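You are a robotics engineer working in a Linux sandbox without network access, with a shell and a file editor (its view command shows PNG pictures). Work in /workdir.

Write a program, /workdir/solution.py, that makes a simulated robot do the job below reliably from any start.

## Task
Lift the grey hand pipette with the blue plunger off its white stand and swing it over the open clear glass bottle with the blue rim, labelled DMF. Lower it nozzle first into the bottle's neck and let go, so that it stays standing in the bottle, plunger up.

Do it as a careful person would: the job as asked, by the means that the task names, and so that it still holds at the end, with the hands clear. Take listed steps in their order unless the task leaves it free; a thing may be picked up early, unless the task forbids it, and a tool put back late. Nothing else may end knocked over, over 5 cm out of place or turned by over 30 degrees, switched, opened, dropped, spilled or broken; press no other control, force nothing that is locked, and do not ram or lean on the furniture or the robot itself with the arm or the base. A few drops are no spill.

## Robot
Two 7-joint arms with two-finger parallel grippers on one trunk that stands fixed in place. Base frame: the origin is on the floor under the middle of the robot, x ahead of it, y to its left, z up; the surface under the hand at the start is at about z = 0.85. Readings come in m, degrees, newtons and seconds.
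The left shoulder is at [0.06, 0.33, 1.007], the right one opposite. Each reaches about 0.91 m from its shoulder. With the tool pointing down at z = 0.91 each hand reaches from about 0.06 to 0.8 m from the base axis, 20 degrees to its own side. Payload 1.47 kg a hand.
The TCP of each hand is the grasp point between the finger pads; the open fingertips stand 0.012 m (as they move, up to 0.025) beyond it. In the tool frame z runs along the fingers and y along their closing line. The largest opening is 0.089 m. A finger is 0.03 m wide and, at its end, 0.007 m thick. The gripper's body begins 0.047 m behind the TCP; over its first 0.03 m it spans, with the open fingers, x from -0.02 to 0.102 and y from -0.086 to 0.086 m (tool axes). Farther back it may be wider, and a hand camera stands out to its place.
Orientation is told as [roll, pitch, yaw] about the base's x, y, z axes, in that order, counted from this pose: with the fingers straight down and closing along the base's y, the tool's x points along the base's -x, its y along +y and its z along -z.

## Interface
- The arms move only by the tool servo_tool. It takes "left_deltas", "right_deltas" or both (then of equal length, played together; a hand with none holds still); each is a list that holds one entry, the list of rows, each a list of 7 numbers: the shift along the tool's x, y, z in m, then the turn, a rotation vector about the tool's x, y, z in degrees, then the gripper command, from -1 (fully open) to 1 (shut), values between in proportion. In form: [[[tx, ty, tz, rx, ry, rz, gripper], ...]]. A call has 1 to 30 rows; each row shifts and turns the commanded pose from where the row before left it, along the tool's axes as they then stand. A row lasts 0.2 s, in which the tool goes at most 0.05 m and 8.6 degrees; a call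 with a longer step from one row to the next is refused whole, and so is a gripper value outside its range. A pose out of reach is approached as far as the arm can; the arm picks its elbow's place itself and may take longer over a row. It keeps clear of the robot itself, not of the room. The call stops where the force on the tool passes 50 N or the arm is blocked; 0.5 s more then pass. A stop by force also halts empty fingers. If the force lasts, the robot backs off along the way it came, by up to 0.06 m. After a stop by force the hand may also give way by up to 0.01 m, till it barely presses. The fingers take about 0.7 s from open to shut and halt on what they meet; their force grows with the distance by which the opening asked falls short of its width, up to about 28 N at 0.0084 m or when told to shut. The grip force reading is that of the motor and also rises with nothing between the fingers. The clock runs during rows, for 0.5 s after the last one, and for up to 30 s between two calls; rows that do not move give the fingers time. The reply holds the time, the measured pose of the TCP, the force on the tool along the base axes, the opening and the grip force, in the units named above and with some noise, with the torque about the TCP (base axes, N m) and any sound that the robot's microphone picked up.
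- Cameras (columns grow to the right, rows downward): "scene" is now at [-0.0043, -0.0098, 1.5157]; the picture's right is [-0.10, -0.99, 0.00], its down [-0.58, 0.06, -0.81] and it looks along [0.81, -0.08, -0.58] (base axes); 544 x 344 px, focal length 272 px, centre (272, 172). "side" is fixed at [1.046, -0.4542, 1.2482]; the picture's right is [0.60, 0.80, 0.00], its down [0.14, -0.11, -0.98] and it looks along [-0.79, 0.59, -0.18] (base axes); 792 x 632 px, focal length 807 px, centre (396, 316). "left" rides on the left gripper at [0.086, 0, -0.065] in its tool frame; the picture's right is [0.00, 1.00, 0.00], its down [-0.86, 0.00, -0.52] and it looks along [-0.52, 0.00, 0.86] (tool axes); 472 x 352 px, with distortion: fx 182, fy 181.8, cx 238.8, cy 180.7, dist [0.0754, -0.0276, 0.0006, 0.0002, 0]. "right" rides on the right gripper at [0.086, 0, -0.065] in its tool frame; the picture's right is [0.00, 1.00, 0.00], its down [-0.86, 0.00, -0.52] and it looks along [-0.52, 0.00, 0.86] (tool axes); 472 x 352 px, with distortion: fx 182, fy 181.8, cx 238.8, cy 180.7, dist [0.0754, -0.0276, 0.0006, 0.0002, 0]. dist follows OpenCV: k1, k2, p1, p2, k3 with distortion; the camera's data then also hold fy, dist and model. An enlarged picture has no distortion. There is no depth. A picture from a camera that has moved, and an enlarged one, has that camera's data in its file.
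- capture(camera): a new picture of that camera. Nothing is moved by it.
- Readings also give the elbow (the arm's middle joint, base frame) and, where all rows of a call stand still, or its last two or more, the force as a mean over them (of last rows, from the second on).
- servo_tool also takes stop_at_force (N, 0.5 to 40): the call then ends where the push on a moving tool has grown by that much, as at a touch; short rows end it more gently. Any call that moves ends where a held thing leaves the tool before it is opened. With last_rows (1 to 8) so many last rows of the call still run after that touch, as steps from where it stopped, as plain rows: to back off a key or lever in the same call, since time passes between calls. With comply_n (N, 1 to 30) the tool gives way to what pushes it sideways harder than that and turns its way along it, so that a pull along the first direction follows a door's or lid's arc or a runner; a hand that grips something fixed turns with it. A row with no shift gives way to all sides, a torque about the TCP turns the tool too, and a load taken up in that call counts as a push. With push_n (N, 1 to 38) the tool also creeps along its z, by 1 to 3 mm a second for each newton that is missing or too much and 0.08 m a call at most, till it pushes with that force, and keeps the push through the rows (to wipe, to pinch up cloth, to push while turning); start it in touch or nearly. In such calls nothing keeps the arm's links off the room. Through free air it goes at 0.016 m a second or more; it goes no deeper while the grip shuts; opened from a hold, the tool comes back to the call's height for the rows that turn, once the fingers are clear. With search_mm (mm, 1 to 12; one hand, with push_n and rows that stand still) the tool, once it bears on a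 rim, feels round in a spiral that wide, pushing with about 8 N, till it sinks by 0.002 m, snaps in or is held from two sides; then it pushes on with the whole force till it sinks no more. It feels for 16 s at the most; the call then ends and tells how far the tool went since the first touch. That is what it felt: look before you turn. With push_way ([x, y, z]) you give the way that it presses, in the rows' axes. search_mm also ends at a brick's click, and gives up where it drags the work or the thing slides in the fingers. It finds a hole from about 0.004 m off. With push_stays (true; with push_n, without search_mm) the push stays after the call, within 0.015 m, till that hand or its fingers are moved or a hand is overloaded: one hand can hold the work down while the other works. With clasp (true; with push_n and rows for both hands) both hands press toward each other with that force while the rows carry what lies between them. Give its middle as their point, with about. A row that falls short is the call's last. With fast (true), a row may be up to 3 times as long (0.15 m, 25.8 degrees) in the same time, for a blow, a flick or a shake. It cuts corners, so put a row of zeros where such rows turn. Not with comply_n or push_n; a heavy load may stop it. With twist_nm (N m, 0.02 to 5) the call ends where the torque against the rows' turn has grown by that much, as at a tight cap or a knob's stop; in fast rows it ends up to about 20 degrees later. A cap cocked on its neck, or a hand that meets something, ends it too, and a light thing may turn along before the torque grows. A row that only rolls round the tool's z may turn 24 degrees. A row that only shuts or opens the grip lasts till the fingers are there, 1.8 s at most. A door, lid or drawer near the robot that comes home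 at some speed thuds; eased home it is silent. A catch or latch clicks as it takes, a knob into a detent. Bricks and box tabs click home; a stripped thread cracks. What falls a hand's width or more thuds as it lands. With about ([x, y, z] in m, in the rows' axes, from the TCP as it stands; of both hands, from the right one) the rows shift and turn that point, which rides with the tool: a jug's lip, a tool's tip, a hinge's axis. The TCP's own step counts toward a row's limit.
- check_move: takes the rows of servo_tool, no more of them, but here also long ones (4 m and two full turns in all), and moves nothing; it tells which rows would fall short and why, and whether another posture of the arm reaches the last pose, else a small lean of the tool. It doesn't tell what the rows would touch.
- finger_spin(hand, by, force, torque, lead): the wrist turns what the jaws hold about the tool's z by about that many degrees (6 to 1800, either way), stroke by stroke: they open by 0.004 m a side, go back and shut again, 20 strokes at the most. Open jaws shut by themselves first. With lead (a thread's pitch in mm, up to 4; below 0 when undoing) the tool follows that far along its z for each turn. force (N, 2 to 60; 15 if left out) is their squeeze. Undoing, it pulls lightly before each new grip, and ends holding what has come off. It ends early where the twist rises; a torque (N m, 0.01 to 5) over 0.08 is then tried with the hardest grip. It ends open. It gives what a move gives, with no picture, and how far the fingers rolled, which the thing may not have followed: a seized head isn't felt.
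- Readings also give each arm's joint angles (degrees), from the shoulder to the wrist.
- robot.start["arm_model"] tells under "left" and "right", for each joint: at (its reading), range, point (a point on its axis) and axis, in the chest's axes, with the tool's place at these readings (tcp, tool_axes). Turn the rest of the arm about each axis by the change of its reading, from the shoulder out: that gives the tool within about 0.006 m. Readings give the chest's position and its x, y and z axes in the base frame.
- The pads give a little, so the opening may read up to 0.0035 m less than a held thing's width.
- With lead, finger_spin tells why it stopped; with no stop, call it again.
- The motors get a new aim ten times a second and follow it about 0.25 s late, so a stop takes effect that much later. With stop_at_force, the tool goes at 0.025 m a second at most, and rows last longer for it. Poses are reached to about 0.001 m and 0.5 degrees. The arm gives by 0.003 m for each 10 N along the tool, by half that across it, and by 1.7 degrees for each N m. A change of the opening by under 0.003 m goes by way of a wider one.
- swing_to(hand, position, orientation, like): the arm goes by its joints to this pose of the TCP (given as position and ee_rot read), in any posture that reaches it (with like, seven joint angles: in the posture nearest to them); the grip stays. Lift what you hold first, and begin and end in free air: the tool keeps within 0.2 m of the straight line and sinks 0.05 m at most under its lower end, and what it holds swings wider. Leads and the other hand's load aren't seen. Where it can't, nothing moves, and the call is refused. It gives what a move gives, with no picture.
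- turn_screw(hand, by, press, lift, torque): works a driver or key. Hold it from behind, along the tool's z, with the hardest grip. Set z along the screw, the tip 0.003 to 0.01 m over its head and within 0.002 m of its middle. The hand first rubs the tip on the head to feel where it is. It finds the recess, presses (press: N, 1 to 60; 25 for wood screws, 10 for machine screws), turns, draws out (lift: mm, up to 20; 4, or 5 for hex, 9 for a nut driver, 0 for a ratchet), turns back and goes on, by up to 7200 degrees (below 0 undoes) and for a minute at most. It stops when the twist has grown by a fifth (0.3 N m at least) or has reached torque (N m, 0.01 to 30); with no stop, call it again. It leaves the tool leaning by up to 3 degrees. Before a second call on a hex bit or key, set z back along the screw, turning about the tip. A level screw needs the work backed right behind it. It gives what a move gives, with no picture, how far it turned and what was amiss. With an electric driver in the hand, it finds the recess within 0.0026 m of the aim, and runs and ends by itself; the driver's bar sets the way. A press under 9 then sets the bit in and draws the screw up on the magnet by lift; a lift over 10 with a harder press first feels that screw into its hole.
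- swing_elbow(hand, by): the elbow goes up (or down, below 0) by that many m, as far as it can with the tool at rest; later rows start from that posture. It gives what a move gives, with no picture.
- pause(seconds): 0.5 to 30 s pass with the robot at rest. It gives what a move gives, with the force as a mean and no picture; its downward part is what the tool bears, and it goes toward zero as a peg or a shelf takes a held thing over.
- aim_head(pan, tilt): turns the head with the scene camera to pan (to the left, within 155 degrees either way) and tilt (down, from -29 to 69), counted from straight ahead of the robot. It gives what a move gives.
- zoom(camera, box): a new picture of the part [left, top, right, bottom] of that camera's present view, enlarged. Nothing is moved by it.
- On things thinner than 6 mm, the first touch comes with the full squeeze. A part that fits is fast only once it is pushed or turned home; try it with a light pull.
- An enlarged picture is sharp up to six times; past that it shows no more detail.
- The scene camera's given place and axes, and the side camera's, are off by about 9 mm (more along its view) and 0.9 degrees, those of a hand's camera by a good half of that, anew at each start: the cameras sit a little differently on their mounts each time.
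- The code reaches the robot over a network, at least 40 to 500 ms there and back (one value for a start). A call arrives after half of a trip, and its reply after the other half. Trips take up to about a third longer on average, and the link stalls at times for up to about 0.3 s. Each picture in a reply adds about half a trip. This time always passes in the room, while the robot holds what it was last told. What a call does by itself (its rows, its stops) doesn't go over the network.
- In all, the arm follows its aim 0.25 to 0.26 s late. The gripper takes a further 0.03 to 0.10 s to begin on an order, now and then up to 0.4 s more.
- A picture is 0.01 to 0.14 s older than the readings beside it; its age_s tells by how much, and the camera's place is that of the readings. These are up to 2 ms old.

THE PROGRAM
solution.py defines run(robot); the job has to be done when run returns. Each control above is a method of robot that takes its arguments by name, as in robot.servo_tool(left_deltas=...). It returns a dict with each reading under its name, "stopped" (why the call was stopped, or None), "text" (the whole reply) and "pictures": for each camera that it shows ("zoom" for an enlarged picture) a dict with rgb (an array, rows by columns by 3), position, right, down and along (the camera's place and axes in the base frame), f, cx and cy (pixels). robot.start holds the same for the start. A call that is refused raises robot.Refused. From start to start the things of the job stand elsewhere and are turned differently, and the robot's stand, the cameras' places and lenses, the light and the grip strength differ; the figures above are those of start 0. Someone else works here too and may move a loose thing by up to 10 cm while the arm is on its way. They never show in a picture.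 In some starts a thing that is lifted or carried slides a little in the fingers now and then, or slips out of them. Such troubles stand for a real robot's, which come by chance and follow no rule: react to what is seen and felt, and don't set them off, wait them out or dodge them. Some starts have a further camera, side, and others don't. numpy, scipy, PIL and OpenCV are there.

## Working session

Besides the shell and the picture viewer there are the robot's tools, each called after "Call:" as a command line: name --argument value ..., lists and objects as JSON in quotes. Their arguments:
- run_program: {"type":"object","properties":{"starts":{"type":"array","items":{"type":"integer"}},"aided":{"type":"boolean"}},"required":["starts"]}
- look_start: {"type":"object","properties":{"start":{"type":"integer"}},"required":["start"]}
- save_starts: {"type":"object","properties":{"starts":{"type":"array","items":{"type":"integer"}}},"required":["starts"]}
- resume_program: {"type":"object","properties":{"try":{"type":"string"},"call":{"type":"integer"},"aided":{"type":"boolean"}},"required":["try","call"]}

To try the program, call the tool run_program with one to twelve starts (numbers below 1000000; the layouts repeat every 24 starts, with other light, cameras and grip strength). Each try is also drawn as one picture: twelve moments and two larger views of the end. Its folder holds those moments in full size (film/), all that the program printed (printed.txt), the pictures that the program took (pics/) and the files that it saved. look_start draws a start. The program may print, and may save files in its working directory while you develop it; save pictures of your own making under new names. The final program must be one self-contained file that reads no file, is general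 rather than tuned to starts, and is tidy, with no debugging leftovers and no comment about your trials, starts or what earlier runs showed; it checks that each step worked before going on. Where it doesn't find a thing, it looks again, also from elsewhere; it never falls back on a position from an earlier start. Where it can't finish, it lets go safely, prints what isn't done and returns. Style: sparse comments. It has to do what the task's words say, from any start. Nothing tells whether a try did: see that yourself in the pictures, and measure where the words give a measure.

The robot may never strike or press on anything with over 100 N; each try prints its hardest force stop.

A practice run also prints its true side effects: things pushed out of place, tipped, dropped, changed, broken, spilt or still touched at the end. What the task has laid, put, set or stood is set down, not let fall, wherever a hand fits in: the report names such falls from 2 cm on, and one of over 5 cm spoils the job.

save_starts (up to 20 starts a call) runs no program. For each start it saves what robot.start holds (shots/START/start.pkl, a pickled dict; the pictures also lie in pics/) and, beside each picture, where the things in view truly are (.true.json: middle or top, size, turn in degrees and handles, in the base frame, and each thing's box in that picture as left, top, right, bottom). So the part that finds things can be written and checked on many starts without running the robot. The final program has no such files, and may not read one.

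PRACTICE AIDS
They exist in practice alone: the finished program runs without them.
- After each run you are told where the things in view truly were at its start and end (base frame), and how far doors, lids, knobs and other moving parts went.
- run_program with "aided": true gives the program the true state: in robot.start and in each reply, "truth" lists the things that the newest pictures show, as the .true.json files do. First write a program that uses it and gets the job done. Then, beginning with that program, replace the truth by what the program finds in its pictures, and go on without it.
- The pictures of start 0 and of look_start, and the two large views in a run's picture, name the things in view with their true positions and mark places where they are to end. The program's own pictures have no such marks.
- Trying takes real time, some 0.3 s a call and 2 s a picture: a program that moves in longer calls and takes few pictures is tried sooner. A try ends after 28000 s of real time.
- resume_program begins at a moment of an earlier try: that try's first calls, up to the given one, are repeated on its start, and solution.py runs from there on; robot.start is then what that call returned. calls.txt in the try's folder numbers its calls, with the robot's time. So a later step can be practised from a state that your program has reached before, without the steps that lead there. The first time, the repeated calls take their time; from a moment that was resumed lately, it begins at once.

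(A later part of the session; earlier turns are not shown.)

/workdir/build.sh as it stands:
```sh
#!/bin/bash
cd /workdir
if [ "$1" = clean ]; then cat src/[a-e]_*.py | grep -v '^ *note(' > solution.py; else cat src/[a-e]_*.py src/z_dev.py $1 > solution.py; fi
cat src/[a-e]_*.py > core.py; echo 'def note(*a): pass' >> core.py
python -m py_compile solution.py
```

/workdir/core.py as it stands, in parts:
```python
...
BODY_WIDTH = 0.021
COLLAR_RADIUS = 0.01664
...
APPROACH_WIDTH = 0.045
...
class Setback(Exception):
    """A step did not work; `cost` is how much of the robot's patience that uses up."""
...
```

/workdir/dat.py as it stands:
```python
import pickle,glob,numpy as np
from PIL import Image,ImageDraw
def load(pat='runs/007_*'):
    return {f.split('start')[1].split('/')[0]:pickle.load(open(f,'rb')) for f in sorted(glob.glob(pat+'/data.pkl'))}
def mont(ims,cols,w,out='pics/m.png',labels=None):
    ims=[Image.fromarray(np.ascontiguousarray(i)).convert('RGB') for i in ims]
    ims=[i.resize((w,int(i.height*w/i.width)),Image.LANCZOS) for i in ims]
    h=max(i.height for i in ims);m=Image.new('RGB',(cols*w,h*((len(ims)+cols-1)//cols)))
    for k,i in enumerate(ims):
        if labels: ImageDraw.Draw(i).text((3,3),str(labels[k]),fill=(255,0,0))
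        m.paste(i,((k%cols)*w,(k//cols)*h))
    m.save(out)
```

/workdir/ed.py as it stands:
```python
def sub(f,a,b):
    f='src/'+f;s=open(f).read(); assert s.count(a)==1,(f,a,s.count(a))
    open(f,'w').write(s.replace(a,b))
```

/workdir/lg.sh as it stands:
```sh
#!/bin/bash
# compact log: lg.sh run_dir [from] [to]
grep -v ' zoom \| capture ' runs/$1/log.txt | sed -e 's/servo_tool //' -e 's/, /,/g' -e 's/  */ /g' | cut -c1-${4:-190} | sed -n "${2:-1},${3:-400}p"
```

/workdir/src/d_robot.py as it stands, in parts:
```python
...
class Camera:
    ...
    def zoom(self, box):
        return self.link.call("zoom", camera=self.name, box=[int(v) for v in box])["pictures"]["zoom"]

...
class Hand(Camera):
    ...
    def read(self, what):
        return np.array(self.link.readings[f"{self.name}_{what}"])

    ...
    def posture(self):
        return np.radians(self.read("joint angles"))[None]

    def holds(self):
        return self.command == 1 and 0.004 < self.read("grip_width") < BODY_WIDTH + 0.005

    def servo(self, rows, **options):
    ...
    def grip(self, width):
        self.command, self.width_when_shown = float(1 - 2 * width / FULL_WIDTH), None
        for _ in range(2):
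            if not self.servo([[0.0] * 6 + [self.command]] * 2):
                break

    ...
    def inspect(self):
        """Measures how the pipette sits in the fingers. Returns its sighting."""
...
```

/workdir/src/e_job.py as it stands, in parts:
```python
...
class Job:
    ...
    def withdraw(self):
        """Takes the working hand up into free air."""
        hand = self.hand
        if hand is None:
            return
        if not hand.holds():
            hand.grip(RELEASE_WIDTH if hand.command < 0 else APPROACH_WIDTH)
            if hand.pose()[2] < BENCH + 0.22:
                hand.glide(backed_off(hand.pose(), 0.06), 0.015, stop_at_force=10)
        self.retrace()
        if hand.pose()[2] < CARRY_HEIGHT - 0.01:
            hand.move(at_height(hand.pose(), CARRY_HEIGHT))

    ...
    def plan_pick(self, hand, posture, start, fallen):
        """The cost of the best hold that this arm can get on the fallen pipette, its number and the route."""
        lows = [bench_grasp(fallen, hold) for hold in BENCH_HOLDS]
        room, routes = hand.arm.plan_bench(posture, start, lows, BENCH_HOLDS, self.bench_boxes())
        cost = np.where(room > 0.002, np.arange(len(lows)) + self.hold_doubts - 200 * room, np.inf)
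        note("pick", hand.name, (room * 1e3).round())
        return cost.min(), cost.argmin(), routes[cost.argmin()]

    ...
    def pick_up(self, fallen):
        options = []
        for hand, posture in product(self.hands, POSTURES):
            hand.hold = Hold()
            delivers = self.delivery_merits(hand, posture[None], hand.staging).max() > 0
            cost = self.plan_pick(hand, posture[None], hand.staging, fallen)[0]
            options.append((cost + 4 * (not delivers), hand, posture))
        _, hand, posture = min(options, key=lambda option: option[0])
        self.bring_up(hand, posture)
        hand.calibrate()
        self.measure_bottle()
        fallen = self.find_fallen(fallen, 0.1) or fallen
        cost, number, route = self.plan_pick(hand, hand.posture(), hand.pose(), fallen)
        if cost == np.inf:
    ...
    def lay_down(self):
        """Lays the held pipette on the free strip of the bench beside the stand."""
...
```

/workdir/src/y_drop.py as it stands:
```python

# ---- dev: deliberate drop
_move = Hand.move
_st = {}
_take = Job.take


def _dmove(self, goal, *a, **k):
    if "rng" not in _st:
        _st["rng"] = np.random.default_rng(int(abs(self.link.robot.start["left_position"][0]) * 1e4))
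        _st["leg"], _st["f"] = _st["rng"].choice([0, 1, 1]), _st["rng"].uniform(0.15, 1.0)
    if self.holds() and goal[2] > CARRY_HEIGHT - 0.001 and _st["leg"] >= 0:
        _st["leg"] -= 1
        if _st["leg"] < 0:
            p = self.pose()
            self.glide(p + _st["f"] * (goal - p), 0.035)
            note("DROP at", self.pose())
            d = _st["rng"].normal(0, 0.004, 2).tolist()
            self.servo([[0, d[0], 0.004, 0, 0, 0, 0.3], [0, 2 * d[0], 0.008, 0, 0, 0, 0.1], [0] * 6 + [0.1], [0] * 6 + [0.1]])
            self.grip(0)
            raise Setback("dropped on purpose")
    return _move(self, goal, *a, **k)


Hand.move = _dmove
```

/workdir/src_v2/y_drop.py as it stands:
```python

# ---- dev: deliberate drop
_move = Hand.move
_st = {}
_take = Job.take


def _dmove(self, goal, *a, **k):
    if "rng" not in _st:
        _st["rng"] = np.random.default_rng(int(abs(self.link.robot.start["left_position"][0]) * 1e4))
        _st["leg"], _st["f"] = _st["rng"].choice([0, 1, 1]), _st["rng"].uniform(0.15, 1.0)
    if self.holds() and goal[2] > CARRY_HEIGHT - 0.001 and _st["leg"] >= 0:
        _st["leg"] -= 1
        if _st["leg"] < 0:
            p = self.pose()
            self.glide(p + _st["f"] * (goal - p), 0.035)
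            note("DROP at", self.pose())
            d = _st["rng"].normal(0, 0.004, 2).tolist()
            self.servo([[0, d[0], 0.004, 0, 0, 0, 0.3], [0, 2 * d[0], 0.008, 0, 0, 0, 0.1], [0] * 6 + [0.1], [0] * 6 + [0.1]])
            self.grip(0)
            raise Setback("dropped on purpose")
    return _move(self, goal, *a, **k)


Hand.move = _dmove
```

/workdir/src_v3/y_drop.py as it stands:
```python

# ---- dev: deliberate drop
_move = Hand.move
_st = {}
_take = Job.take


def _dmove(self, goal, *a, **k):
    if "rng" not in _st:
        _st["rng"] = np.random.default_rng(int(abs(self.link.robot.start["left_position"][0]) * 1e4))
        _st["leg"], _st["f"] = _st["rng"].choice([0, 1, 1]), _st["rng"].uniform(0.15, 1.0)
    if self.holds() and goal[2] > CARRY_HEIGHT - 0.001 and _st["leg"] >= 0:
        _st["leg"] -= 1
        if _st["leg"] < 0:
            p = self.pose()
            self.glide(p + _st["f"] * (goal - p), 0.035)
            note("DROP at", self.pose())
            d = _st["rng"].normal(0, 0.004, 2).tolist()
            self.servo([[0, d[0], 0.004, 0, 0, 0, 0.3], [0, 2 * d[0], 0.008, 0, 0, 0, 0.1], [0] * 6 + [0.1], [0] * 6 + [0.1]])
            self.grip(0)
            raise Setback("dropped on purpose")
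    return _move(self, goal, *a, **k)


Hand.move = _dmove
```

Call:
run_program --starts '[1,9,18]' --aided true

```text
start 1: the program crashed; ended at 146 s after 93 calls; force stops 0; side effects: none; picture: runs/025_start1/film.png
truly, at the start (base frame, m): hand pipette middle [0.5, -0.07, 0.985], turned -90.0 degrees; glass bottle middle [0.561, 0.291, 0.921], turned 88.0 degrees; pipette plunger middle [0.5, -0.07, 1.096], slid to -0.0 (shut 0.0, open 0.014); pipette stand middle [0.5, -0.07, 0.959], turned -90.0 degrees; sample pot cap middle [0.619, 0.104, 0.901], turned -90.0 degrees; sample pot middle [0.619, 0.104, 0.877], turned -90.0 degrees; used pipette tip middle [0.567, 0.193, 0.853], turned -160.0 degrees; glass vial middle [0.67, 0.189, 0.943], turned -77.0 degrees; glass vial middle [0.67, 0.205, 0.943], turned -64.0 degrees
truly, at the end (base frame, m): hand pipette middle [0.426, 0.174, 0.861], turned 4.0 degrees; glass bottle middle [0.56, 0.291, 0.921], turned 88.0 degrees
truly, parts that move: pipette plunger slides from 0 (shut) to 14 (open) mm: -0 at the start, -0 to -0 on the way, -0 at the end; tip drawer slides from 0 (shut) to 380 (open) mm: 0 at the start, 0 to 0 on the way, 0 at the end
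Setback: the pipette had to be laid down for a better hold.
Traceback (most recent call last):
  File "solution.py", line 1171, in run
    Job(robot).run()
    ~~~~~~~~~~~~~~^^
  File "solution.py", line 1234, in _again
    _run(self)
    ~~~~^^^^^^
  File "solution.py", line 1154, in run
    self.attempt()
    ~~~~~~~~~~~~^^
  File "solution.py", line 1147, in attempt
    self.pick_up(fallen)
    ~~~~~~~~~~~~^^^^^^^^
  File "solution.py", line 1000, in pick_up
    cost = self.plan_pick(hand, posture, hand.staging, fallen)[0]
           ~~~~~~~~~~~~~~^^^^^^^^^^^^^^^^^^^^^^^^^^^^^^^^^^^^^
  File "solution.py", line 980, in plan_pick
    room, routes = hand.arm.plan_bench(posture, start, lows, BENCH_HOLDS, self.bench_boxes())
                   ~~~~~~~~~~~~~~~~~~~^^^^^^^^^^^^^^^^^^^^^^^^^^^^^^^^^^^^^^^^^^^^^^^^^^^^^^^
  File "solution.py", line 540, in plan_bench
    _, room = self.follow(posture.repeat(len(lows), 0), [start] + route, boxes, APPROACH_WIDTH, holds)
              ~~~~~~~~~~~^^^^^^^^^^^^^^^^^^^^^^^^^^^^^^^^^^^^^^^^^^^^^^^^^^^^^^^^^^^^^^^^^^^^^^^^^^^^^
  File "solution.py", line 496, in follow
    q, room, holds = q.copy(), room + np.zeros(len(q)), np.broadcast_to(hold, (len(q), 3))
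                                                        ~~~~~~~~~~~~~~~^^^^^^^^^^^^^^^^^^^
ValueError: operands could not be broadcast together with remapped shapes [original->remapped]: (84,3)  and requested shape (588,3)

start 9: the program crashed; ended at 81 s after 63 calls; force stops 0; side effects: none; picture: runs/025_start9/film.png
truly, at the start (base frame, m): hand pipette middle [0.5, -0.12, 0.985], turned -90.0 degrees; glass bottle middle [0.688, -0.043, 0.921], turned -60.0 degrees; pipette plunger middle [0.5, -0.12, 1.096], slid to -0.0 (shut 0.0, open 0.014); pipette stand middle [0.5, -0.12, 0.959], turned -90.0 degrees; sample pot cap middle [0.619, 0.054, 0.901], turned -90.0 degrees; used pipette tip middle [0.567, 0.143, 0.853], turned -160.0 degrees; sample pot middle [0.619, 0.054, 0.877], turned -90.0 degrees
truly, at the end (base frame, m): hand pipette middle [0.694, -0.043, 0.944], turned -113.0 degrees; glass bottle middle [0.688, -0.043, 0.921], turned -60.0 degrees; pipette plunger middle [0.667, -0.046, 1.051], slid to -0.0 (shut 0.0, open 0.014); sample pot cap middle [0.619, 0.054, 0.901], turned -90.0 degrees; sample pot middle [0.619, 0.054, 0.877], turned -90.0 degrees; pipette stand middle [0.5, -0.12, 0.959], turned -90.0 degrees; bottle cap middle [0.825, -0.012, 0.862], turned -90.0 degrees; vial rack middle [0.701, 0.215, 0.93], turned -90.0 degrees; bottle cap middle [0.919, -0.013, 0.862], turned -90.0 degrees; used pipette tip middle [0.567, 0.143, 0.853], turned -160.0 degrees; data cable middle [0.968, -0.144, 0.889]; shaker dial middle [0.949, 0.173, 0.976], turned to 0.0 degrees (shut 0.0, open 140.0); tube cap middle [0.65, -0.416, 0.964], turned 175.0 degrees; controller power cable middle [1.018, -0.133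, 0.88]; sample tube middle [0.65, -0.416, 0.91], turned 175.0 degrees; data plug middle [1.071, -0.038, 0.921], turned 83.0 degrees
truly, parts that move: pipette plunger slides from 0 (shut) to 14 (open) mm: -0 at the start, -0 to -0 on the way, -0 at the end; tip drawer slides from 0 (shut) to 380 (open) mm: 0 at the start, 0 to 0 on the way, 0 at the end; shaker dial turns from 0 (shut) to 140 (open) degrees: 0 at the start, 0 to 0 on the way, 0 at the end
Traceback (most recent call last):
  File "solution.py", line 1171, in run
    Job(robot).run()
    ~~~~~~~~~~~~~~^^
  File "solution.py", line 1230, in _again
    hand.move(p, 0.012)
    ~~~~~~~~~^^^^^^^^^^
  File "solution.py", line 696, in move
    raise Setback(f"the {self.name} hand stopped {off:.3f} m short")
<run_path>.Setback: the left hand stopped 0.109 m short

start 18: the program crashed; ended at 114 s after 81 calls; force stops 0; side effects: none; picture: runs/025_start18/film.png
truly, at the start (base frame, m): hand pipette middle [0.5, -0.12, 0.985], turned -90.0 degrees; glass bottle middle [0.639, -0.05, 0.921], turned -41.0 degrees; pipette plunger middle [0.5, -0.12, 1.096], slid to -0.0 (shut 0.0, open 0.014); sample pot cap middle [0.619, 0.054, 0.901], turned -90.0 degrees; pipette stand middle [0.5, -0.12, 0.959], turned -90.0 degrees; glass vial middle [0.67, 0.139, 0.943], turned -77.0 degrees; glass vial middle [0.67, 0.155, 0.943], turned -64.0 degrees; glass vial middle [0.67, 0.171, 0.943], turned -101.0 degrees; glass vial middle [0.67, 0.187, 0.943], turned -88.0 degrees; glass vial middle [0.67, 0.203, 0.943], turned -75.0 degrees; used pipette tip middle [0.567, 0.143, 0.853], turned -160.0 degrees; glass vial middle [0.67, 0.22, 0.943], turned -62.0 degrees; glass vial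 middle [0.67, 0.236, 0.943], turned -99.0 degrees; sample pot middle [0.619, 0.054, 0.877], turned -90.0 degrees; glass vial middle [0.691, 0.187, 0.943], turned -85.0 degrees; glass vial middle [0.691, 0.203, 0.943], turned -72.0 degrees
truly, at the end (base frame, m): hand pipette middle [0.385, 0.017, 0.861], turned -78.0 degrees; glass bottle middle [0.639, -0.05, 0.921], turned -41.0 degrees
truly, parts that move: pipette plunger slides from 0 (shut) to 14 (open) mm: -0 at the start, -0 to -0 on the way, -0 at the end; tip drawer slides from 0 (shut) to 380 (open) mm: 0 at the start, 0 to 0 on the way, 0 at the end
Traceback (most recent call last):
  File "solution.py", line 1171, in run
    Job(robot).run()
    ~~~~~~~~~~~~~~^^
  File "solution.py", line 1234, in _again
    _run(self)
    ~~~~^^^^^^
  File "solution.py", line 1154, in run
    self.attempt()
    ~~~~~~~~~~~~^^
  File "solution.py", line 1147, in attempt
    self.pick_up(fallen)
    ~~~~~~~~~~~~^^^^^^^^
  File "solution.py", line 1000, in pick_up
    cost = self.plan_pick(hand, posture, hand.staging, fallen)[0]
           ~~~~~~~~~~~~~~^^^^^^^^^^^^^^^^^^^^^^^^^^^^^^^^^^^^^
  File "solution.py", line 980, in plan_pick
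    room, routes = hand.arm.plan_bench(posture, start, lows, BENCH_HOLDS, self.bench_boxes())
                   ~~~~~~~~~~~~~~~~~~~^^^^^^^^^^^^^^^^^^^^^^^^^^^^^^^^^^^^^^^^^^^^^^^^^^^^^^^
  File "solution.py", line 540, in plan_bench
    _, room = self.follow(posture.repeat(len(lows), 0), [start] + route, boxes, APPROACH_WIDTH, holds)
              ~~~~~~~~~~~^^^^^^^^^^^^^^^^^^^^^^^^^^^^^^^^^^^^^^^^^^^^^^^^^^^^^^^^^^^^^^^^^^^^^^^^^^^^^
  File "solution.py", line 496, in follow
    q, room, holds = q.copy(), room + np.zeros(len(q)), np.broadcast_to(hold, (len(q), 3))
                                                        ~~~~~~~~~~~~~~~^^^^^^^^^^^^^^^^^^^
ValueError: operands could not be broadcast together with remapped shapes [original->remapped]: (84,3)  and requested shape (588,3)
```

```bash
cd /workdir && python - <<'E'
from ed import sub
sub('e_job.py','self.plan_pick(hand, posture, hand.staging, fallen)','self.plan_pick(hand, posture[None], hand.staging, fallen)')
E
for s in 025_start1 025_start18 025_start9; do echo == $s; ./lg.sh $s 1 400 175 | sed -n '/ODD/,$p' | grep -v 'watch\|TEXT' | sed -n '1,32p'; done
```

```text
== 025_start1
 # ODD -0.008 -0.027 [0.5566 0.2979 1.0262] [-0.0245 0.0336 0.9991] 1.0
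57 t=76.2 l [0.5737,0.3095,1.0368] [1.6,87.0,-148.5] q[57,-12,-36,146,-121,67,140] F[0.1,-0.8,0.8] w0.0594 0.0 
58 t=78.2 l [0.5735,0.3093,1.037] [3.0,87.1,-147.0] q[57,-12,-36,146,-121,67,140] F[-0.3,1.0,1.2] w0.0249 20.6 stopped in row 2 (left hand): the held thing left the tool; the 
59 t=79.2 l [0.5736,0.3093,1.0369] [2.9,87.1,-147.2] q[57,-11,-36,146,-121,67,140] F[0.5,-0.2,0.5] w0.0249 20.5 
60 t=83.3 l [0.5682,0.3144,1.2066] [3.6,87.2,-146.5] q[55,-30,-29,136,-111,64,110] F[0.4,0.1,-0.2] w0.0251 21.3 
61 t=86.0 l [0.4755,0.0801,1.2578] [-179.4,83.0,0.6] q[67,-32,-14,138,-116,61,113] F[0.1,0.2,-1.9] w0.0251 20.8 
 # find left False 12 0.154
 # SETBACK the pipette was not seen in the fingers
64 t=88.0 l [0.4752,0.0818,1.3173] [-179.4,83.0,0.6] q[66,-33,-13,131,-111,58,104] F[0.4,0.6,-0.5] w0.0251 21.1 
65 t=90.7 l [0.4256,-0.1897,1.3292] [-179.9,83.0,-34.9] q[75,-5,-15,102,-121,28,120] F[0.3,-0.3,-0.3] w0.0249 20.5 
66 t=92.4 r [0.3369,-0.4292,1.3214] [-0.2,-39.9,18.1] q[68,-70,-20,104,-42,102,-168] F[0.4,0.0,0.3] w0.0887 0.1 
68 t=94.1 r [0.3369,-0.4292,1.3213] [-0.1,-39.9,18.1] q[68,-70,-20,104,-42,102,-168] F[1.0,0.5,-0.2] w0.0445 0.1 
 # calibrate 0.912 [-13.1659 2.343 14.3394]
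 # find right False 7 0.651 [ 0.3946 -0.165 1.2031] [ 0.5838 -0.5309 0.6142] 0.325
73 t=98.5 l [0.4248,0.1029,1.2503] [0.4,60.1,165.4] q[75,-47,-20,131,-64,54,60] F[0.0,-0.6,-0.8] w0.0249 21.3 
 # lay [25. 21.7206 25. 25. 21.7206 -6.9618]
74 t=102.5 l [0.4295,0.0991,1.2147] [-0.2,32.5,-143.0] q[65,-10,-13,94,-35,95,86] F[0.7,0.4,-1.1] w0.0249 20.8 
75 t=106.3 l [0.4277,0.1009,1.1762] [-0.1,5.1,-89.7] q[55,-2,-20,84,-5,101,125] F[-0.5,-0.5,-1.0] w0.0249 20.7 
76 t=108.4 l [0.4223,0.266,1.1353] [-0.1,5.1,-89.7] q[52,-22,-29,108,-15,94,114] F[-0.1,0.2,-1.4] w0.0249 21.2 
77 t=119.9 l [0.4191,0.2659,0.8794] [0.3,4.0,-90.2] q[51,-16,-38,145,-18,49,116] F[-0.1,-0.2,-1.0] w0.0249 20.7 stopped in row 28 (left hand): the force on the tool changed by
78 t=121.5 l [0.4193,0.2658,0.8795] [0.3,4.0,-90.2] q[51,-16,-38,145,-18,49,116] F[-0.6,-0.2,-0.2] w0.0455 0.2 
 # SETBACK the pipette had to be laid down for a better hold
79 t=122.8 l [0.4193,0.2658,0.8794] [0.3,4.0,-90.2] q[51,-16,-38,145,-18,49,116] F[0.5,0.4,-0.1] w0.0516 0.0 
80 t=126.3 l [0.4221,0.2609,0.9393] [0.0,4.0,-90.2] q[50,-21,-34,138,-17,61,116] F[-0.2,-0.6,-0.3] w0.0516 0.1 
81 t=129.0 l [0.4195,0.2671,1.1347] [0.3,5.1,-89.6] q[51,-23,-28,109,-16,94,114] F[-0.2,-0.4,-0.6] w0.0516 0.1 
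82 t=131.4 l [0.4287,0.1007,1.1759] [-0.2,5.1,-89.7] q[54,-2,-20,84,-5,101,124] F[1.0,-0.2,0.5] w0.0516 0.2 
83 t=135.3 l [0.4286,0.0984,1.216] [-0.1,32.6,-142.8] q[67,-10,-14,93,-35,96,86] F[0.4,-0.2,0.2] w0.0516 0.0 
84 t=139.2 l [0.4242,0.1035,1.2491] [0.1,60.0,164.8] q[73,-47,-19,132,-62,53,59] F[-0.8,-0.2,0.3] w0.0516 0.2 
85 t=142.9 swing_to l [0.3369,0.4311,1.3243] [-0.2,-40.1,-17.7] q[5,-12,-36,67,-157,-94,-43] F[-0.5,0.7,0.6] w0.0516 0.0 
86 t=144.1 aim_head {'pan': 0,'tilt': 38}
 # find scene True 1 0.838 [0.5516 0.2837 0.9968] [-0. -0. 1.] 0.963
 # find scene False 1 0.134
== 025_start18
 # ODD -0.004 -0.027 [ 0.6266 -0.0438 1.0205] [-0.2296 0.063 0.9713] 0.725
59 t=86.4 r [0.6462,-0.0565,1.0234] [-3.1,86.9,146.8] q[30,27,18,104,-102,82,130] F[0.2,-0.4,0.8] w0.0594 0.0 
60 t=88.0 r [0.6465,-0.0566,1.0238] [-3.1,86.9,146.8] q[30,27,18,104,-102,82,130] F[0.9,-0.7,0.9] w0.0306 21.2 
61 t=92.2 r [0.6078,-0.0458,1.1907] [0.9,86.9,150.9] q[31,12,20,100,-94,82,111] F[0.8,-0.6,-0.9] w0.0306 21.3 
62 t=94.8 r [0.4756,0.0313,1.2581] [178.6,83.2,-1.3] q[34,-14,23,122,-105,60,117] F[-0.3,-0.1,-0.5] w0.0306 20.8 
63 t=96.4 r [0.4755,0.0311,1.2582] [179.2,82.9,-0.7] q[34,-14,23,122,-105,60,117] F[0.1,-0.1,0.3] w0.0454 0.1 heard=thud,thud
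64 t=100.6 swing_to r [0.3368,-0.4315,1.3241] [0.2,-40.2,17.9] q[5,-12,-37,67,-157,-94,-43] F[0.3,0.9,0.5] w0.0454 0.1 
65 t=101.9 aim_head {'pan': 0,'tilt': 38}
 # find scene True 1 0.892 [ 0.6454 -0.0513 0.9765] [-0. -0. 1.] 0.95
 # find scene False 1 0.137
 # find scene False 1 0.246
 # find scene False 96 0.309 [ 0.6469 -0.0448 0.9666] [ 0.0274 -0.2971 0.9545] 0.412
 # find scene False 96 0.308 [ 0.6603 -0.0434 0.9537] [ 0.7508 -0.5251 0.4007] 0.45
 # find scene False 96 0.306 [ 0.6436 -0.0449 0.9694] [ 0.0178 -0.2924 0.9561] 0.412
 # find scene False 96 0.31 [ 0.6567 -0.0448 0.9583] [ 0.0243 -0.3637 0.9312] 0.4
 # find scene False 96 0.312 [ 0.6402 -0.0448 0.9723] [ 0.0193 -0.2808 0.9596] 0.388
 # find scene False 96 0.333 [ 0.5028 -0.0105 1.1057] [0.872 0.1566 0.4638] 0.438
 # find scene False 96 0.828 [0.311 0.005 0.8532] [-0.9802 -0.1802 0.0819] 1.0
== 025_start9
 # ODD -0.005 -0.027 [ 0.6794 -0.0476 1.0254] [-0.0691 -0.0336 0.997 ] 0.988
61 t=77.1 l [0.7009,-0.0521,1.0321] [5.6,87.0,165.7] q[2,31,38,100,-156,40,143] F[-0.8,0.0,0.1] w0.0606 0.1 
62 t=79.3 l [0.7013,-0.0537,1.0328] [4.1,87.4,164.6] q[2,31,38,100,-156,41,143] F[0.1,-0.7,0.4] w0.0327 20.7 
63 t=81.2 l [0.6982,-0.0556,1.0934] [3.3,87.6,163.9] q[1,27,38,97,-150,35,138] F[0.1,0.6,0.8] w0.0 23.0 stopped in row 7 (left hand): the held thing left the tool; the command
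 # SETBACK the left hand stopped 0.109 m short
```

```bash
cd /workdir && python -c "
from dat import mont
from PIL import Image; import numpy as np,glob,json
ims=[]
for f in sorted(glob.glob('runs/025_start1/pics/*zoom.png')):
    c=json.load(open(f[:-4]+'.json'));n=int(f.split('/')[-1][:3])
    if 70<n<92: ims.append(np.array(Image.open(f).convert('RGB')));print(f,c['f'],c['position'])
mont(ims[:8],4,470)"
```

```text
runs/025_start1/pics/075_zoom.png 362.3 [0.401, 0.0805, 1.3356]
runs/025_start1/pics/076_zoom.png 222.7 [0.401, 0.0806, 1.3356]
runs/025_start1/pics/081_zoom.png 338.1 [0.2333, -0.4634, 1.3156]
runs/025_start1/pics/083_zoom.png 479.8 [0.2333, -0.4634, 1.3156]
runs/025_start1/pics/084_zoom.png 466.3 [0.2333, -0.4634, 1.3156]
runs/025_start1/pics/085_zoom.png 466.3 [0.2333, -0.4634, 1.3156]
runs/025_start1/pics/086_zoom.png 825.5 [0.2333, -0.4634, 1.3156]
```

View /workdir/pics/m.png

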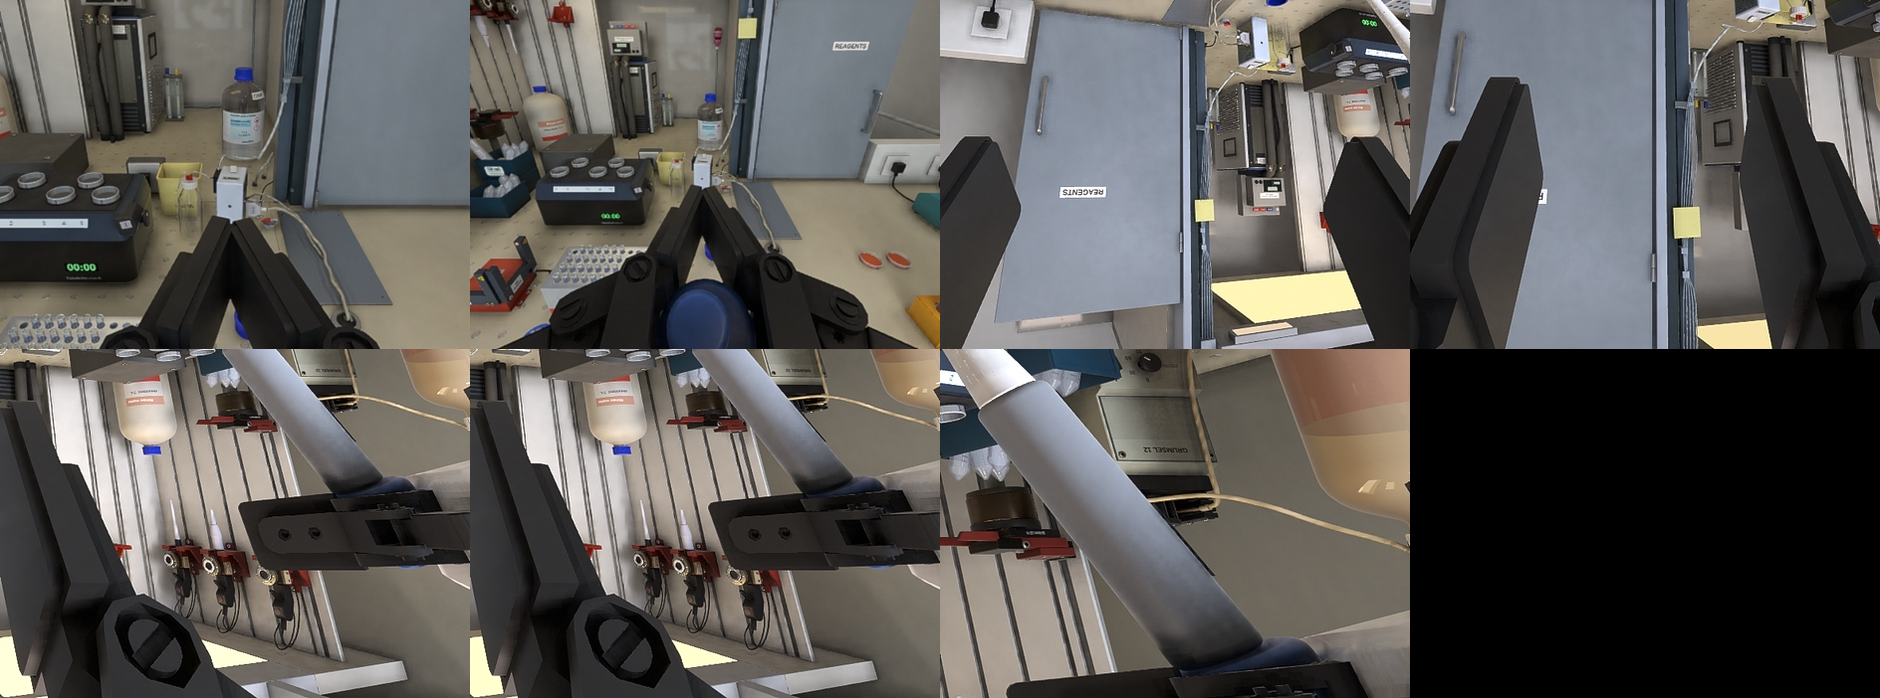

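```bash
cd /workdir && python - <<'E'
from ed import sub
sub('d_robot.py','''        return self.command == 1 and 0.004 < self.read("grip_width") < BODY_WIDTH + 0.005
''','''        return self.command == 1 and 0.004 < self.read("grip_width") < 2 * COLLAR_RADIUS + 0.005

    def holds_body(self):
        return self.holds() and abs(self.read("grip_width") - BODY_WIDTH) < 0.005
''')
sub('e_job.py','''            if not hand.holds():
                raise Setback("the fingers did not close on the pipette")''','''            if not hand.holds_body():
                raise Setback("the fingers did not close on the pipette")''')
sub('e_job.py','''        if not hand.holds():
            raise Setback("the fingers did not close on the fallen pipette", cost=2)''','''        if not hand.holds_body():
            hand.grip(APPROACH_WIDTH)
            raise Setback("the fingers did not close on the fallen pipette", cost=2)''')
E
cat > src/y_lay.py <<'E'

# ---- dev: lay it down once, then go on
_put = Job.put
_st = {}


def _lput(self):
    if not _st:
        _st["done"] = True
        self.hand.inspect()
        self.lay_down()
        raise Setback("laid down on purpose")
    _put(self)


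Job.put = _lput
E
./build.sh src/y_lay.py
```

```text
(no output)
```

Call:
run_program --starts '[1,6]' --aided true

```text
start 1: the program ran to its end; ended at 172 s after 99 calls; force stops 0; side effects: none; picture: runs/026_start1/film.png
truly, at the start (base frame, m): hand pipette middle [0.5, -0.07, 0.985], turned -90.0 degrees; glass bottle middle [0.561, 0.291, 0.921], turned 88.0 degrees; pipette plunger middle [0.5, -0.07, 1.096], slid to -0.0 (shut 0.0, open 0.014); pipette stand middle [0.5, -0.07, 0.959], turned -90.0 degrees; sample pot cap middle [0.619, 0.104, 0.901], turned -90.0 degrees; sample pot middle [0.619, 0.104, 0.877], turned -90.0 degrees; used pipette tip middle [0.567, 0.193, 0.853], turned -160.0 degrees; glass vial middle [0.67, 0.189, 0.943], turned -77.0 degrees; glass vial middle [0.67, 0.205, 0.943], turned -64.0 degrees
truly, at the end (base frame, m): hand pipette middle [0.56, 0.29, 0.946], turned -66.0 degrees; glass bottle middle [0.561, 0.291, 0.921], turned 88.0 degrees; pipette plunger middle [0.563, 0.307, 1.055], slid to -0.0 (shut 0.0, open 0.014); glass vial middle [0.67, 0.253, 0.943], turned -75.0 degrees; glass vial middle [0.67, 0.27, 0.943], turned -62.0 degrees; glass vial middle [0.67, 0.237, 0.943], turned -88.0 degrees; glass vial middle [0.67, 0.286, 0.943], turned -99.0 degrees; glass vial middle [0.67, 0.221, 0.943], turned -101.0 degrees; glass vial middle [0.67, 0.302, 0.943], turned -86.0 degrees; glass vial middle [0.67, 0.205, 0.943], turned -64.0 degrees; glass vial middle [0.67, 0.318, 0.943], turned -73.0 degrees; glass vial middle [0.67, 0.189, 0.943], turned -77.0 degrees; glass vial middle [0.67, 0.334, 0.943], turned -110.0 degrees; glass vial middle [0.691, 0.253, 0.943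], turned -72.0 degrees; glass vial middle [0.691, 0.27, 0.943], turned -109.0 degrees; glass vial middle [0.691, 0.237, 0.943], turned -85.0 degrees
truly, parts that move: pipette plunger slides from 0 (shut) to 14 (open) mm: -0 at the start, -0 to -0 on the way, -0 at the end; tip drawer slides from 0 (shut) to 380 (open) mm: 0 at the start, 0 to 0 on the way, 0 at the end
Setback: laid down on purpose.
Done: the pipette stands in the bottle.

start 6: the program ran to its end; ended at 162 s after 104 calls; force stops 0; side effects: none; picture: runs/026_start6/film.png
truly, at the start (base frame, m): hand pipette middle [0.55, -0.07, 0.985], turned -90.0 degrees; glass bottle middle [0.738, -0.039, 0.921], turned 91.0 degrees; pipette plunger middle [0.55, -0.07, 1.096], slid to -0.0 (shut 0.0, open 0.014); pipette stand middle [0.55, -0.07, 0.959], turned -90.0 degrees
truly, at the end (base frame, m): hand pipette middle [0.738, -0.037, 0.946], turned -115.0 degrees; glass bottle middle [0.738, -0.039, 0.921], turned 91.0 degrees; pipette plunger middle [0.724, -0.038, 1.055], slid to -0.0 (shut 0.0, open 0.014); pipette stand middle [0.549, -0.07, 0.959], turned -90.0 degrees; sample pot cap middle [0.669, 0.104, 0.901], turned -90.0 degrees; sample pot middle [0.669, 0.104, 0.877], turned -90.0 degrees; vial rack middle [0.751, 0.265, 0.93], turned -90.0 degrees; bottle cap middle [0.875, 0.038, 0.862], turned -90.0 degrees; used pipette tip middle [0.617, 0.193, 0.853], turned -160.0 degrees
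truly, parts that move: pipette plunger slides from 0 (shut) to 14 (open) mm: -0 at the start, -0 to -0 on the way, -0 at the end; tip drawer slides from 0 (shut) to 380 (open) mm: 0 at the start, 0 to 0 on the way, 0 at the end; shaker dial turns from 0 (shut) to 140 (open) degrees: 0 at the start, 0 to 0 on the way, 0 at the end
Setback: laid down on purpose.
Done: the pipette stands in the bottle.
```

```bash
cd /workdir && ./build.sh src/y_drop.py
```

```text
(no output)
```

Call:
run_program --starts '[0,5,9,12,16,21]' --aided true

```text
start 0: the program ran to its end; ended at 166 s after 108 calls; force stops 0; side effects: sample pot tipped; sample pot was pushed out of place; picture: runs/027_start0/film.png
truly, at the start (base frame, m): hand pipette middle [0.5, -0.07, 0.985], turned -90.0 degrees; glass bottle middle [0.688, 0.023, 0.921], turned -115.0 degrees; pipette plunger middle [0.5, -0.07, 1.096], slid to -0.0 (shut 0.0, open 0.014); pipette stand middle [0.5, -0.07, 0.959], turned -90.0 degrees; sample pot cap middle [0.619, 0.104, 0.901], turned -90.0 degrees; glass vial middle [0.67, 0.189, 0.943], turned -77.0 degrees; glass vial middle [0.67, 0.205, 0.943], turned -64.0 degrees; used pipette tip middle [0.567, 0.193, 0.853], turned -160.0 degrees; glass vial middle [0.67, 0.221, 0.943], turned -101.0 degrees; glass vial middle [0.67, 0.237, 0.943], turned -88.0 degrees; glass vial middle [0.67, 0.253, 0.943], turned -75.0 degrees; glass vial middle [0.67, 0.27, 0.943], turned -62.0 degrees; glass vial middle [0.67, 0.286, 0.943], turned -99.0 degrees; sample pot middle [0.619, 0.104, 0.877], turned -90.0 degrees; glass vial middle [0.691, 0.237, 0.943], turned -85.0 degrees; glass vial middle [0.691, 0.253, 0.943], turned -72.0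 degrees
truly, at the end (base frame, m): hand pipette middle [0.687, 0.022, 0.946], turned 147.0 degrees; glass bottle middle [0.688, 0.023, 0.921], turned -115.0 degrees; pipette plunger middle [0.704, 0.022, 1.055], slid to -0.0 (shut 0.0, open 0.014); glass vial middle [0.67, 0.189, 0.943], turned -77.0 degrees; glass vial middle [0.67, 0.205, 0.943], turned -64.0 degrees; glass vial middle [0.67, 0.221, 0.943], turned -101.0 degrees; pipette stand middle [0.5, -0.07, 0.959], turned -90.0 degrees; glass vial middle [0.67, 0.237, 0.943], turned -88.0 degrees; glass vial middle [0.691, 0.237, 0.943], turned -85.0 degrees; glass vial middle [0.67, 0.253, 0.943], turned -75.0 degrees; glass vial middle [0.691, 0.253, 0.943], turned -72.0 degrees; glass vial middle [0.67, 0.27, 0.943], turned -62.0 degrees; glass vial middle [0.67, 0.286, 0.943], turned -99.0 degrees; vial rack middle [0.701, 0.265, 0.93], turned -90.0 degrees; used pipette tip middle [0.582, 0.193, 0.853], turned -172.0 degrees; bottle cap middle [0.825, 0.038, 0.862], turned -90.0 degrees
truly, parts that move: pipette plunger slides from 0 (shut) to 14 (open) mm: -0 at the start, -0 to -0 on the way, -0 at the end; tip drawer slides from 0 (shut) to 380 (open) mm: 0 at the start, 0 to 0 on the way, 0 at the end
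Setback: dropped on purpose.
Done: the pipette stands in the bottle.

start 5: the program ran to its end; ended at 249 s after 169 calls; force stops 0; side effects: none; picture: runs/027_start5/film.png
truly, at the start (base frame, m): hand pipette middle [0.5, -0.17, 0.985], turned -90.0 degrees; glass bottle middle [0.613, -0.086, 0.921], turned 88.0 degrees; pipette plunger middle [0.5, -0.17, 1.096], slid to -0.0 (shut 0.0, open 0.014); sample pot cap middle [0.619, 0.004, 0.901], turned -90.0 degrees; used pipette tip middle [0.567, 0.093, 0.853], turned -160.0 degrees; pipette stand middle [0.5, -0.17, 0.959], turned -90.0 degrees; sample pot middle [0.619, 0.004, 0.877], turned -90.0 degrees; vial rack middle [0.701, 0.165, 0.93], turned -90.0 degrees
truly, at the end (base frame, m): hand pipette middle [0.613, -0.087, 0.946], turned 26.0 degrees; glass bottle middle [0.613, -0.086, 0.921], turned 88.0 degrees; pipette plunger middle [0.628, -0.086, 1.055], slid to -0.0 (shut 0.0, open 0.014); sample pot cap middle [0.619, 0.004, 0.901], turned -90.0 degrees; pipette stand middle [0.5, -0.17, 0.959], turned -90.0 degrees; sample pot middle [0.619, 0.004, 0.877], turned -90.0 degrees; glass vial middle [0.691, 0.137, 0.943], turned -85.0 degrees; glass vial middle [0.711, 0.137, 0.943], turned -82.0 degrees; glass vial middle [0.691, 0.154, 0.943], turned -72.0 degrees; glass vial middle [0.67, 0.17, 0.943], turned -62.0 degrees; glass vial middle [0.711, 0.154, 0.943], turned -69.0 degrees; glass vial middle [0.732, 0.137, 0.943], turned -79.0 degrees; glass vial middle [0.691, 0.17, 0.943], turned -109.0 degrees; glass vial middle [0.67, 0.186, 0.943], turned -99.0 degrees; glass vial middle [0.732, 0.154, 0.943], turned -66.0 degrees; glass vial middle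 [0.711, 0.17, 0.943], turned -106.0 degrees
truly, parts that move: pipette plunger slides from 0 (shut) to 14 (open) mm: -0 at the start, -0 to -0 on the way, -0 at the end; tip drawer slides from 0 (shut) to 380 (open) mm: 0 at the start, 0 to 0 on the way, 0 at the end; tube drawer slides from 0 (shut) to 380 (open) mm: 0 at the start, 0 to 0 on the way, 0 at the end; shaker dial turns from 0 (shut) to 140 (open) degrees: 0 at the start, 0 to 0 on the way, 0 at the end
Setback: dropped on purpose.
Setback: the pipette slipped out of the fingers.
Setback: the pipette slipped out of the fingers.
Done: the pipette stands in the bottle.

start 9: the program ran to its end; ended at 149 s after 102 calls; force stops 0; side effects: none; picture: runs/027_start9/film.png
truly, at the start (base frame, m): hand pipette middle [0.5, -0.12, 0.985], turned -90.0 degrees; glass bottle middle [0.688, -0.043, 0.921], turned -60.0 degrees; pipette plunger middle [0.5, -0.12, 1.096], slid to -0.0 (shut 0.0, open 0.014); pipette stand middle [0.5, -0.12, 0.959], turned -90.0 degrees; sample pot cap middle [0.619, 0.054, 0.901], turned -90.0 degrees; used pipette tip middle [0.567, 0.143, 0.853], turned -160.0 degrees; sample pot middle [0.619, 0.054, 0.877], turned -90.0 degrees
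truly, at the end (base frame, m): hand pipette middle [0.687, -0.044, 0.946], turned 4.0 degrees; glass bottle middle [0.688, -0.043, 0.921], turned -60.0 degrees; pipette plunger middle [0.697, -0.056, 1.055], slid to -0.0 (shut 0.0, open 0.014); sample pot cap middle [0.619, 0.054, 0.901], turned -90.0 degrees; pipette stand middle [0.499, -0.119, 0.959], turned -91.0 degrees; sample pot middle [0.619, 0.054, 0.877], turned -90.0 degrees; vial rack middle [0.701, 0.215, 0.93], turned -90.0 degrees; glass vial middle [0.732, 0.22, 0.943], turned -103.0 degrees; glass vial middle [0.732, 0.236, 0.943], turned -90.0 degrees; used pipette tip middle [0.567, 0.143, 0.853], turned -160.0 degrees; glass vial middle [0.732, 0.252, 0.943], turned -77.0 degrees; glass vial middle [0.732, 0.268, 0.943], turned -64.0 degrees; bottle cap middle [0.825, -0.012, 0.862], turned -90.0 degrees
truly, parts that move: pipette plunger slides from 0 (shut) to 14 (open) mm: -0 at the start, -0 to -0 on the way, -0 at the end; tip drawer slides from 0 (shut) to 380 (open) mm: 0 at the start, 0 to 0 on the way, 0 at the end; tube drawer slides from 0 (shut) to 380 (open) mm: 0 at the start, 0 to 0 on the way, 0 at the end; shaker dial turns from 0 (shut) to 140 (open) degrees: 0 at the start, 0 to 0 on the way, 0 at the end
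Setback: dropped on purpose.
Done: the pipette stands in the bottle.

start 12: the program ran to its end; ended at 167 s after 103 calls; force stops 0; side effects: none; picture: runs/027_start12/film.png
truly, at the start (base frame, m): hand pipette middle [0.5, -0.17, 0.985], turned -90.0 degrees; glass bottle middle [0.843, 0.054, 0.921], turned -108.0 degrees; pipette plunger middle [0.5, -0.17, 1.096], slid to -0.0 (shut 0.0, open 0.014); pipette stand middle [0.5, -0.17, 0.959], turned -90.0 degrees; glass vial middle [0.67, 0.137, 0.943], turned -88.0 degrees; glass vial middle [0.67, 0.153, 0.943], turned -75.0 degrees; glass vial middle [0.67, 0.121, 0.943], turned -101.0 degrees; glass vial middle [0.67, 0.17, 0.943], turned -62.0 degrees; glass vial middle [0.67, 0.105, 0.943], turned -64.0 degrees; glass vial middle [0.67, 0.186, 0.943], turned -99.0 degrees; glass vial middle [0.67, 0.089, 0.943], turned -77.0 degrees; glass vial middle [0.67, 0.202, 0.943], turned -86.0 degrees; glass vial middle [0.67, 0.218, 0.943], turned -73.0 degrees; glass vial middle [0.67, 0.234, 0.943], turned -110.0 degrees; used pipette tip middle [0.567, 0.093, 0.853], turned -160.0 degrees; sample pot cap middle [0.619, 0.004, 0.901], turned -90.0 degrees
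truly, at the end (base frame, m): hand pipette middle [0.844, 0.054, 0.946], turned 4.0 degrees; glass bottle middle [0.843, 0.054, 0.921], turned -108.0 degrees; pipette plunger middle [0.857, 0.054, 1.056], slid to -0.0 (shut 0.0, open 0.014); glass vial middle [0.732, 0.137, 0.943], turned -79.0 degrees; glass vial middle [0.711, 0.137, 0.943], turned -82.0 degrees; glass vial middle [0.732, 0.153, 0.943], turned -66.0 degrees; glass vial middle [0.67, 0.089, 0.943], turned -77.0 degrees; glass vial middle [0.67, 0.105, 0.943], turned -64.0 degrees; glass vial middle [0.711, 0.153, 0.943], turned -69.0 degrees; shaker dial middle [0.949, 0.123, 0.976], turned to 0.0 degrees (shut 0.0, open 140.0); glass vial middle [0.691, 0.137, 0.943], turned -85.0 degrees; glass vial middle [0.732, 0.17, 0.943], turned -103.0 degrees; glass vial middle [0.67, 0.121, 0.943], turned -101.0 degrees; glass vial middle [0.691, 0.153, 0.943], turned -72.0 degrees; glass vial middle [0.711, 0.17, 0.943], turned -106.0 degrees; glass vial middle [0.67, 0.137, 0.943], turned -88.0 degrees
truly, parts that move: pipette plunger slides from 0 (shut) to 14 (open) mm: -0 at the start, -0 to -0 on the way, -0 at the end; tip drawer slides from 0 (shut) to 380 (open) mm: 0 at the start, 0 to 0 on the way, 0 at the end; tube drawer slides from 0 (shut) to 380 (open) mm: 0 at the start, 0 to 0 on the way, 0 at the end; shaker dial turns from 0 (shut) to 140 (open) degrees: 0 at the start, 0 to 0 on the way, 0 at the end
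Setback: dropped on purpose.
Done: the pipette stands in the bottle.

start 16: the program ran to its end; ended at 158 s after 156 calls; force stops 0; side effects: hand pipette was dropped, not set down; picture: runs/027_start16/film.png
truly, at the start (base frame, m): hand pipette middle [0.5, -0.17, 0.985], turned -90.0 degrees; glass bottle middle [0.739, -0.173, 0.921], turned 69.0 degrees; pipette plunger middle [0.5, -0.17, 1.096], slid to -0.0 (shut 0.0, open 0.014)
truly, at the end (base frame, m): hand pipette middle [0.567, -0.124, 0.868], turned -88.0 degrees; glass bottle middle [0.739, -0.173, 0.921], turned 69.0 degrees; glass vial middle [0.67, 0.105, 0.943], turned -64.0 degrees; glass vial middle [0.67, 0.089, 0.943], turned -77.0 degrees; sample pot cap middle [0.619, 0.004, 0.901], turned -90.0 degrees; used pipette tip middle [0.567, 0.093, 0.853], turned -160.0 degrees; vial rack middle [0.701, 0.165, 0.93], turned -90.0 degrees; sample pot middle [0.619, 0.004, 0.877], turned -90.0 degrees; pipette stand middle [0.5, -0.17, 0.959], turned -90.0 degrees
truly, parts that move: pipette plunger slides from 0 (shut) to 14 (open) mm: -0 at the start, -0 to -0 on the way, -0 at the end; tip drawer slides from 0 (shut) to 380 (open) mm: 0 at the start, 0 to 0 on the way, 0 at the end
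Setback: dropped on purpose.
Setback: the pipette slipped out of the fingers.
Setback: the fallen pipette is out of reach.
Setback: the fallen pipette is out of reach.
Not done: the pipette does not stand in the bottle.

start 21: the program ran to its end; ended at 423 s after 274 calls; force stops 0; side effects: none; picture: runs/027_start21/film.png
truly, at the start (base frame, m): hand pipette middle [0.5, -0.17, 0.985], turned -90.0 degrees; glass bottle middle [0.665, -0.077, 0.921], turned 18.0 degrees; pipette plunger middle [0.5, -0.17, 1.096], slid to -0.0 (shut 0.0, open 0.014); pipette stand middle [0.5, -0.17, 0.959], turned -90.0 degrees; glass vial middle [0.67, 0.089, 0.943], turned -77.0 degrees; glass vial middle [0.67, 0.105, 0.943], turned -64.0 degrees; glass vial middle [0.67, 0.121, 0.943], turned -101.0 degrees; glass vial middle [0.67, 0.137, 0.943], turned -88.0 degrees; sample pot cap middle [0.619, 0.004, 0.901], turned -90.0 degrees; glass vial middle [0.67, 0.154, 0.943], turned -75.0 degrees; glass vial middle [0.67, 0.17, 0.943], turned -62.0 degrees; used pipette tip middle [0.567, 0.093, 0.853], turned -160.0 degrees; glass vial middle [0.67, 0.186, 0.943], turned -99.0 degrees; glass vial middle [0.67, 0.202, 0.943], turned -86.0 degrees; glass vial middle [0.691, 0.137, 0.943], turned -85.0 degrees; glass vial middle [0.67, 0.218, 0.943], turned -73.0 degrees
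truly, at the end (base frame, m): hand pipette middle [0.666, -0.078, 0.946], turned -162.0 degrees; glass bottle middle [0.665, -0.077, 0.921], turned 18.0 degrees; pipette plunger middle [0.679, -0.08, 1.056], slid to -0.0 (shut 0.0, open 0.014); glass vial middle [0.67, 0.089, 0.943], turned -77.0 degrees; sample pot cap middle [0.619, 0.004, 0.901], turned -90.0 degrees; pipette stand middle [0.5, -0.17, 0.959], turned -90.0 degrees; glass vial middle [0.67, 0.105, 0.943], turned -64.0 degrees; glass vial middle [0.67, 0.121, 0.943], turned -101.0 degrees; glass vial middle [0.67, 0.137, 0.943], turned -88.0 degrees; glass vial middle [0.691, 0.137, 0.943], turned -85.0 degrees; sample pot middle [0.619, 0.004, 0.877], turned -90.0 degrees; glass vial middle [0.67, 0.154, 0.943], turned -75.0 degrees; glass vial middle [0.711, 0.137, 0.943], turned -82.0 degrees; glass vial middle [0.691, 0.154, 0.943], turned -72.0 degrees; glass vial middle [0.732, 0.137, 0.943], turned -79.0 degrees; glass vial middle [0.711, 0.154, 0.943], turned -69.0 degrees
truly, parts that move: pipette plunger slides from 0 (shut) to 14 (open) mm: -0 at the start, -0 to -0 on the way, -0 at the end; tip drawer slides from 0 (shut) to 380 (open) mm: 0 at the start, 0 to 0 on the way, 0 at the end
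Setback: the pipette did not come up with the fingers.
Setback: dropped on purpose.
Setback: the pipette slipped out of the fingers.
Setback: the pipette slipped out of the fingers.
Setback: the pipette slipped out of the fingers.
Setback: the pipette slipped out of the fingers.
Done: the pipette stands in the bottle.
```

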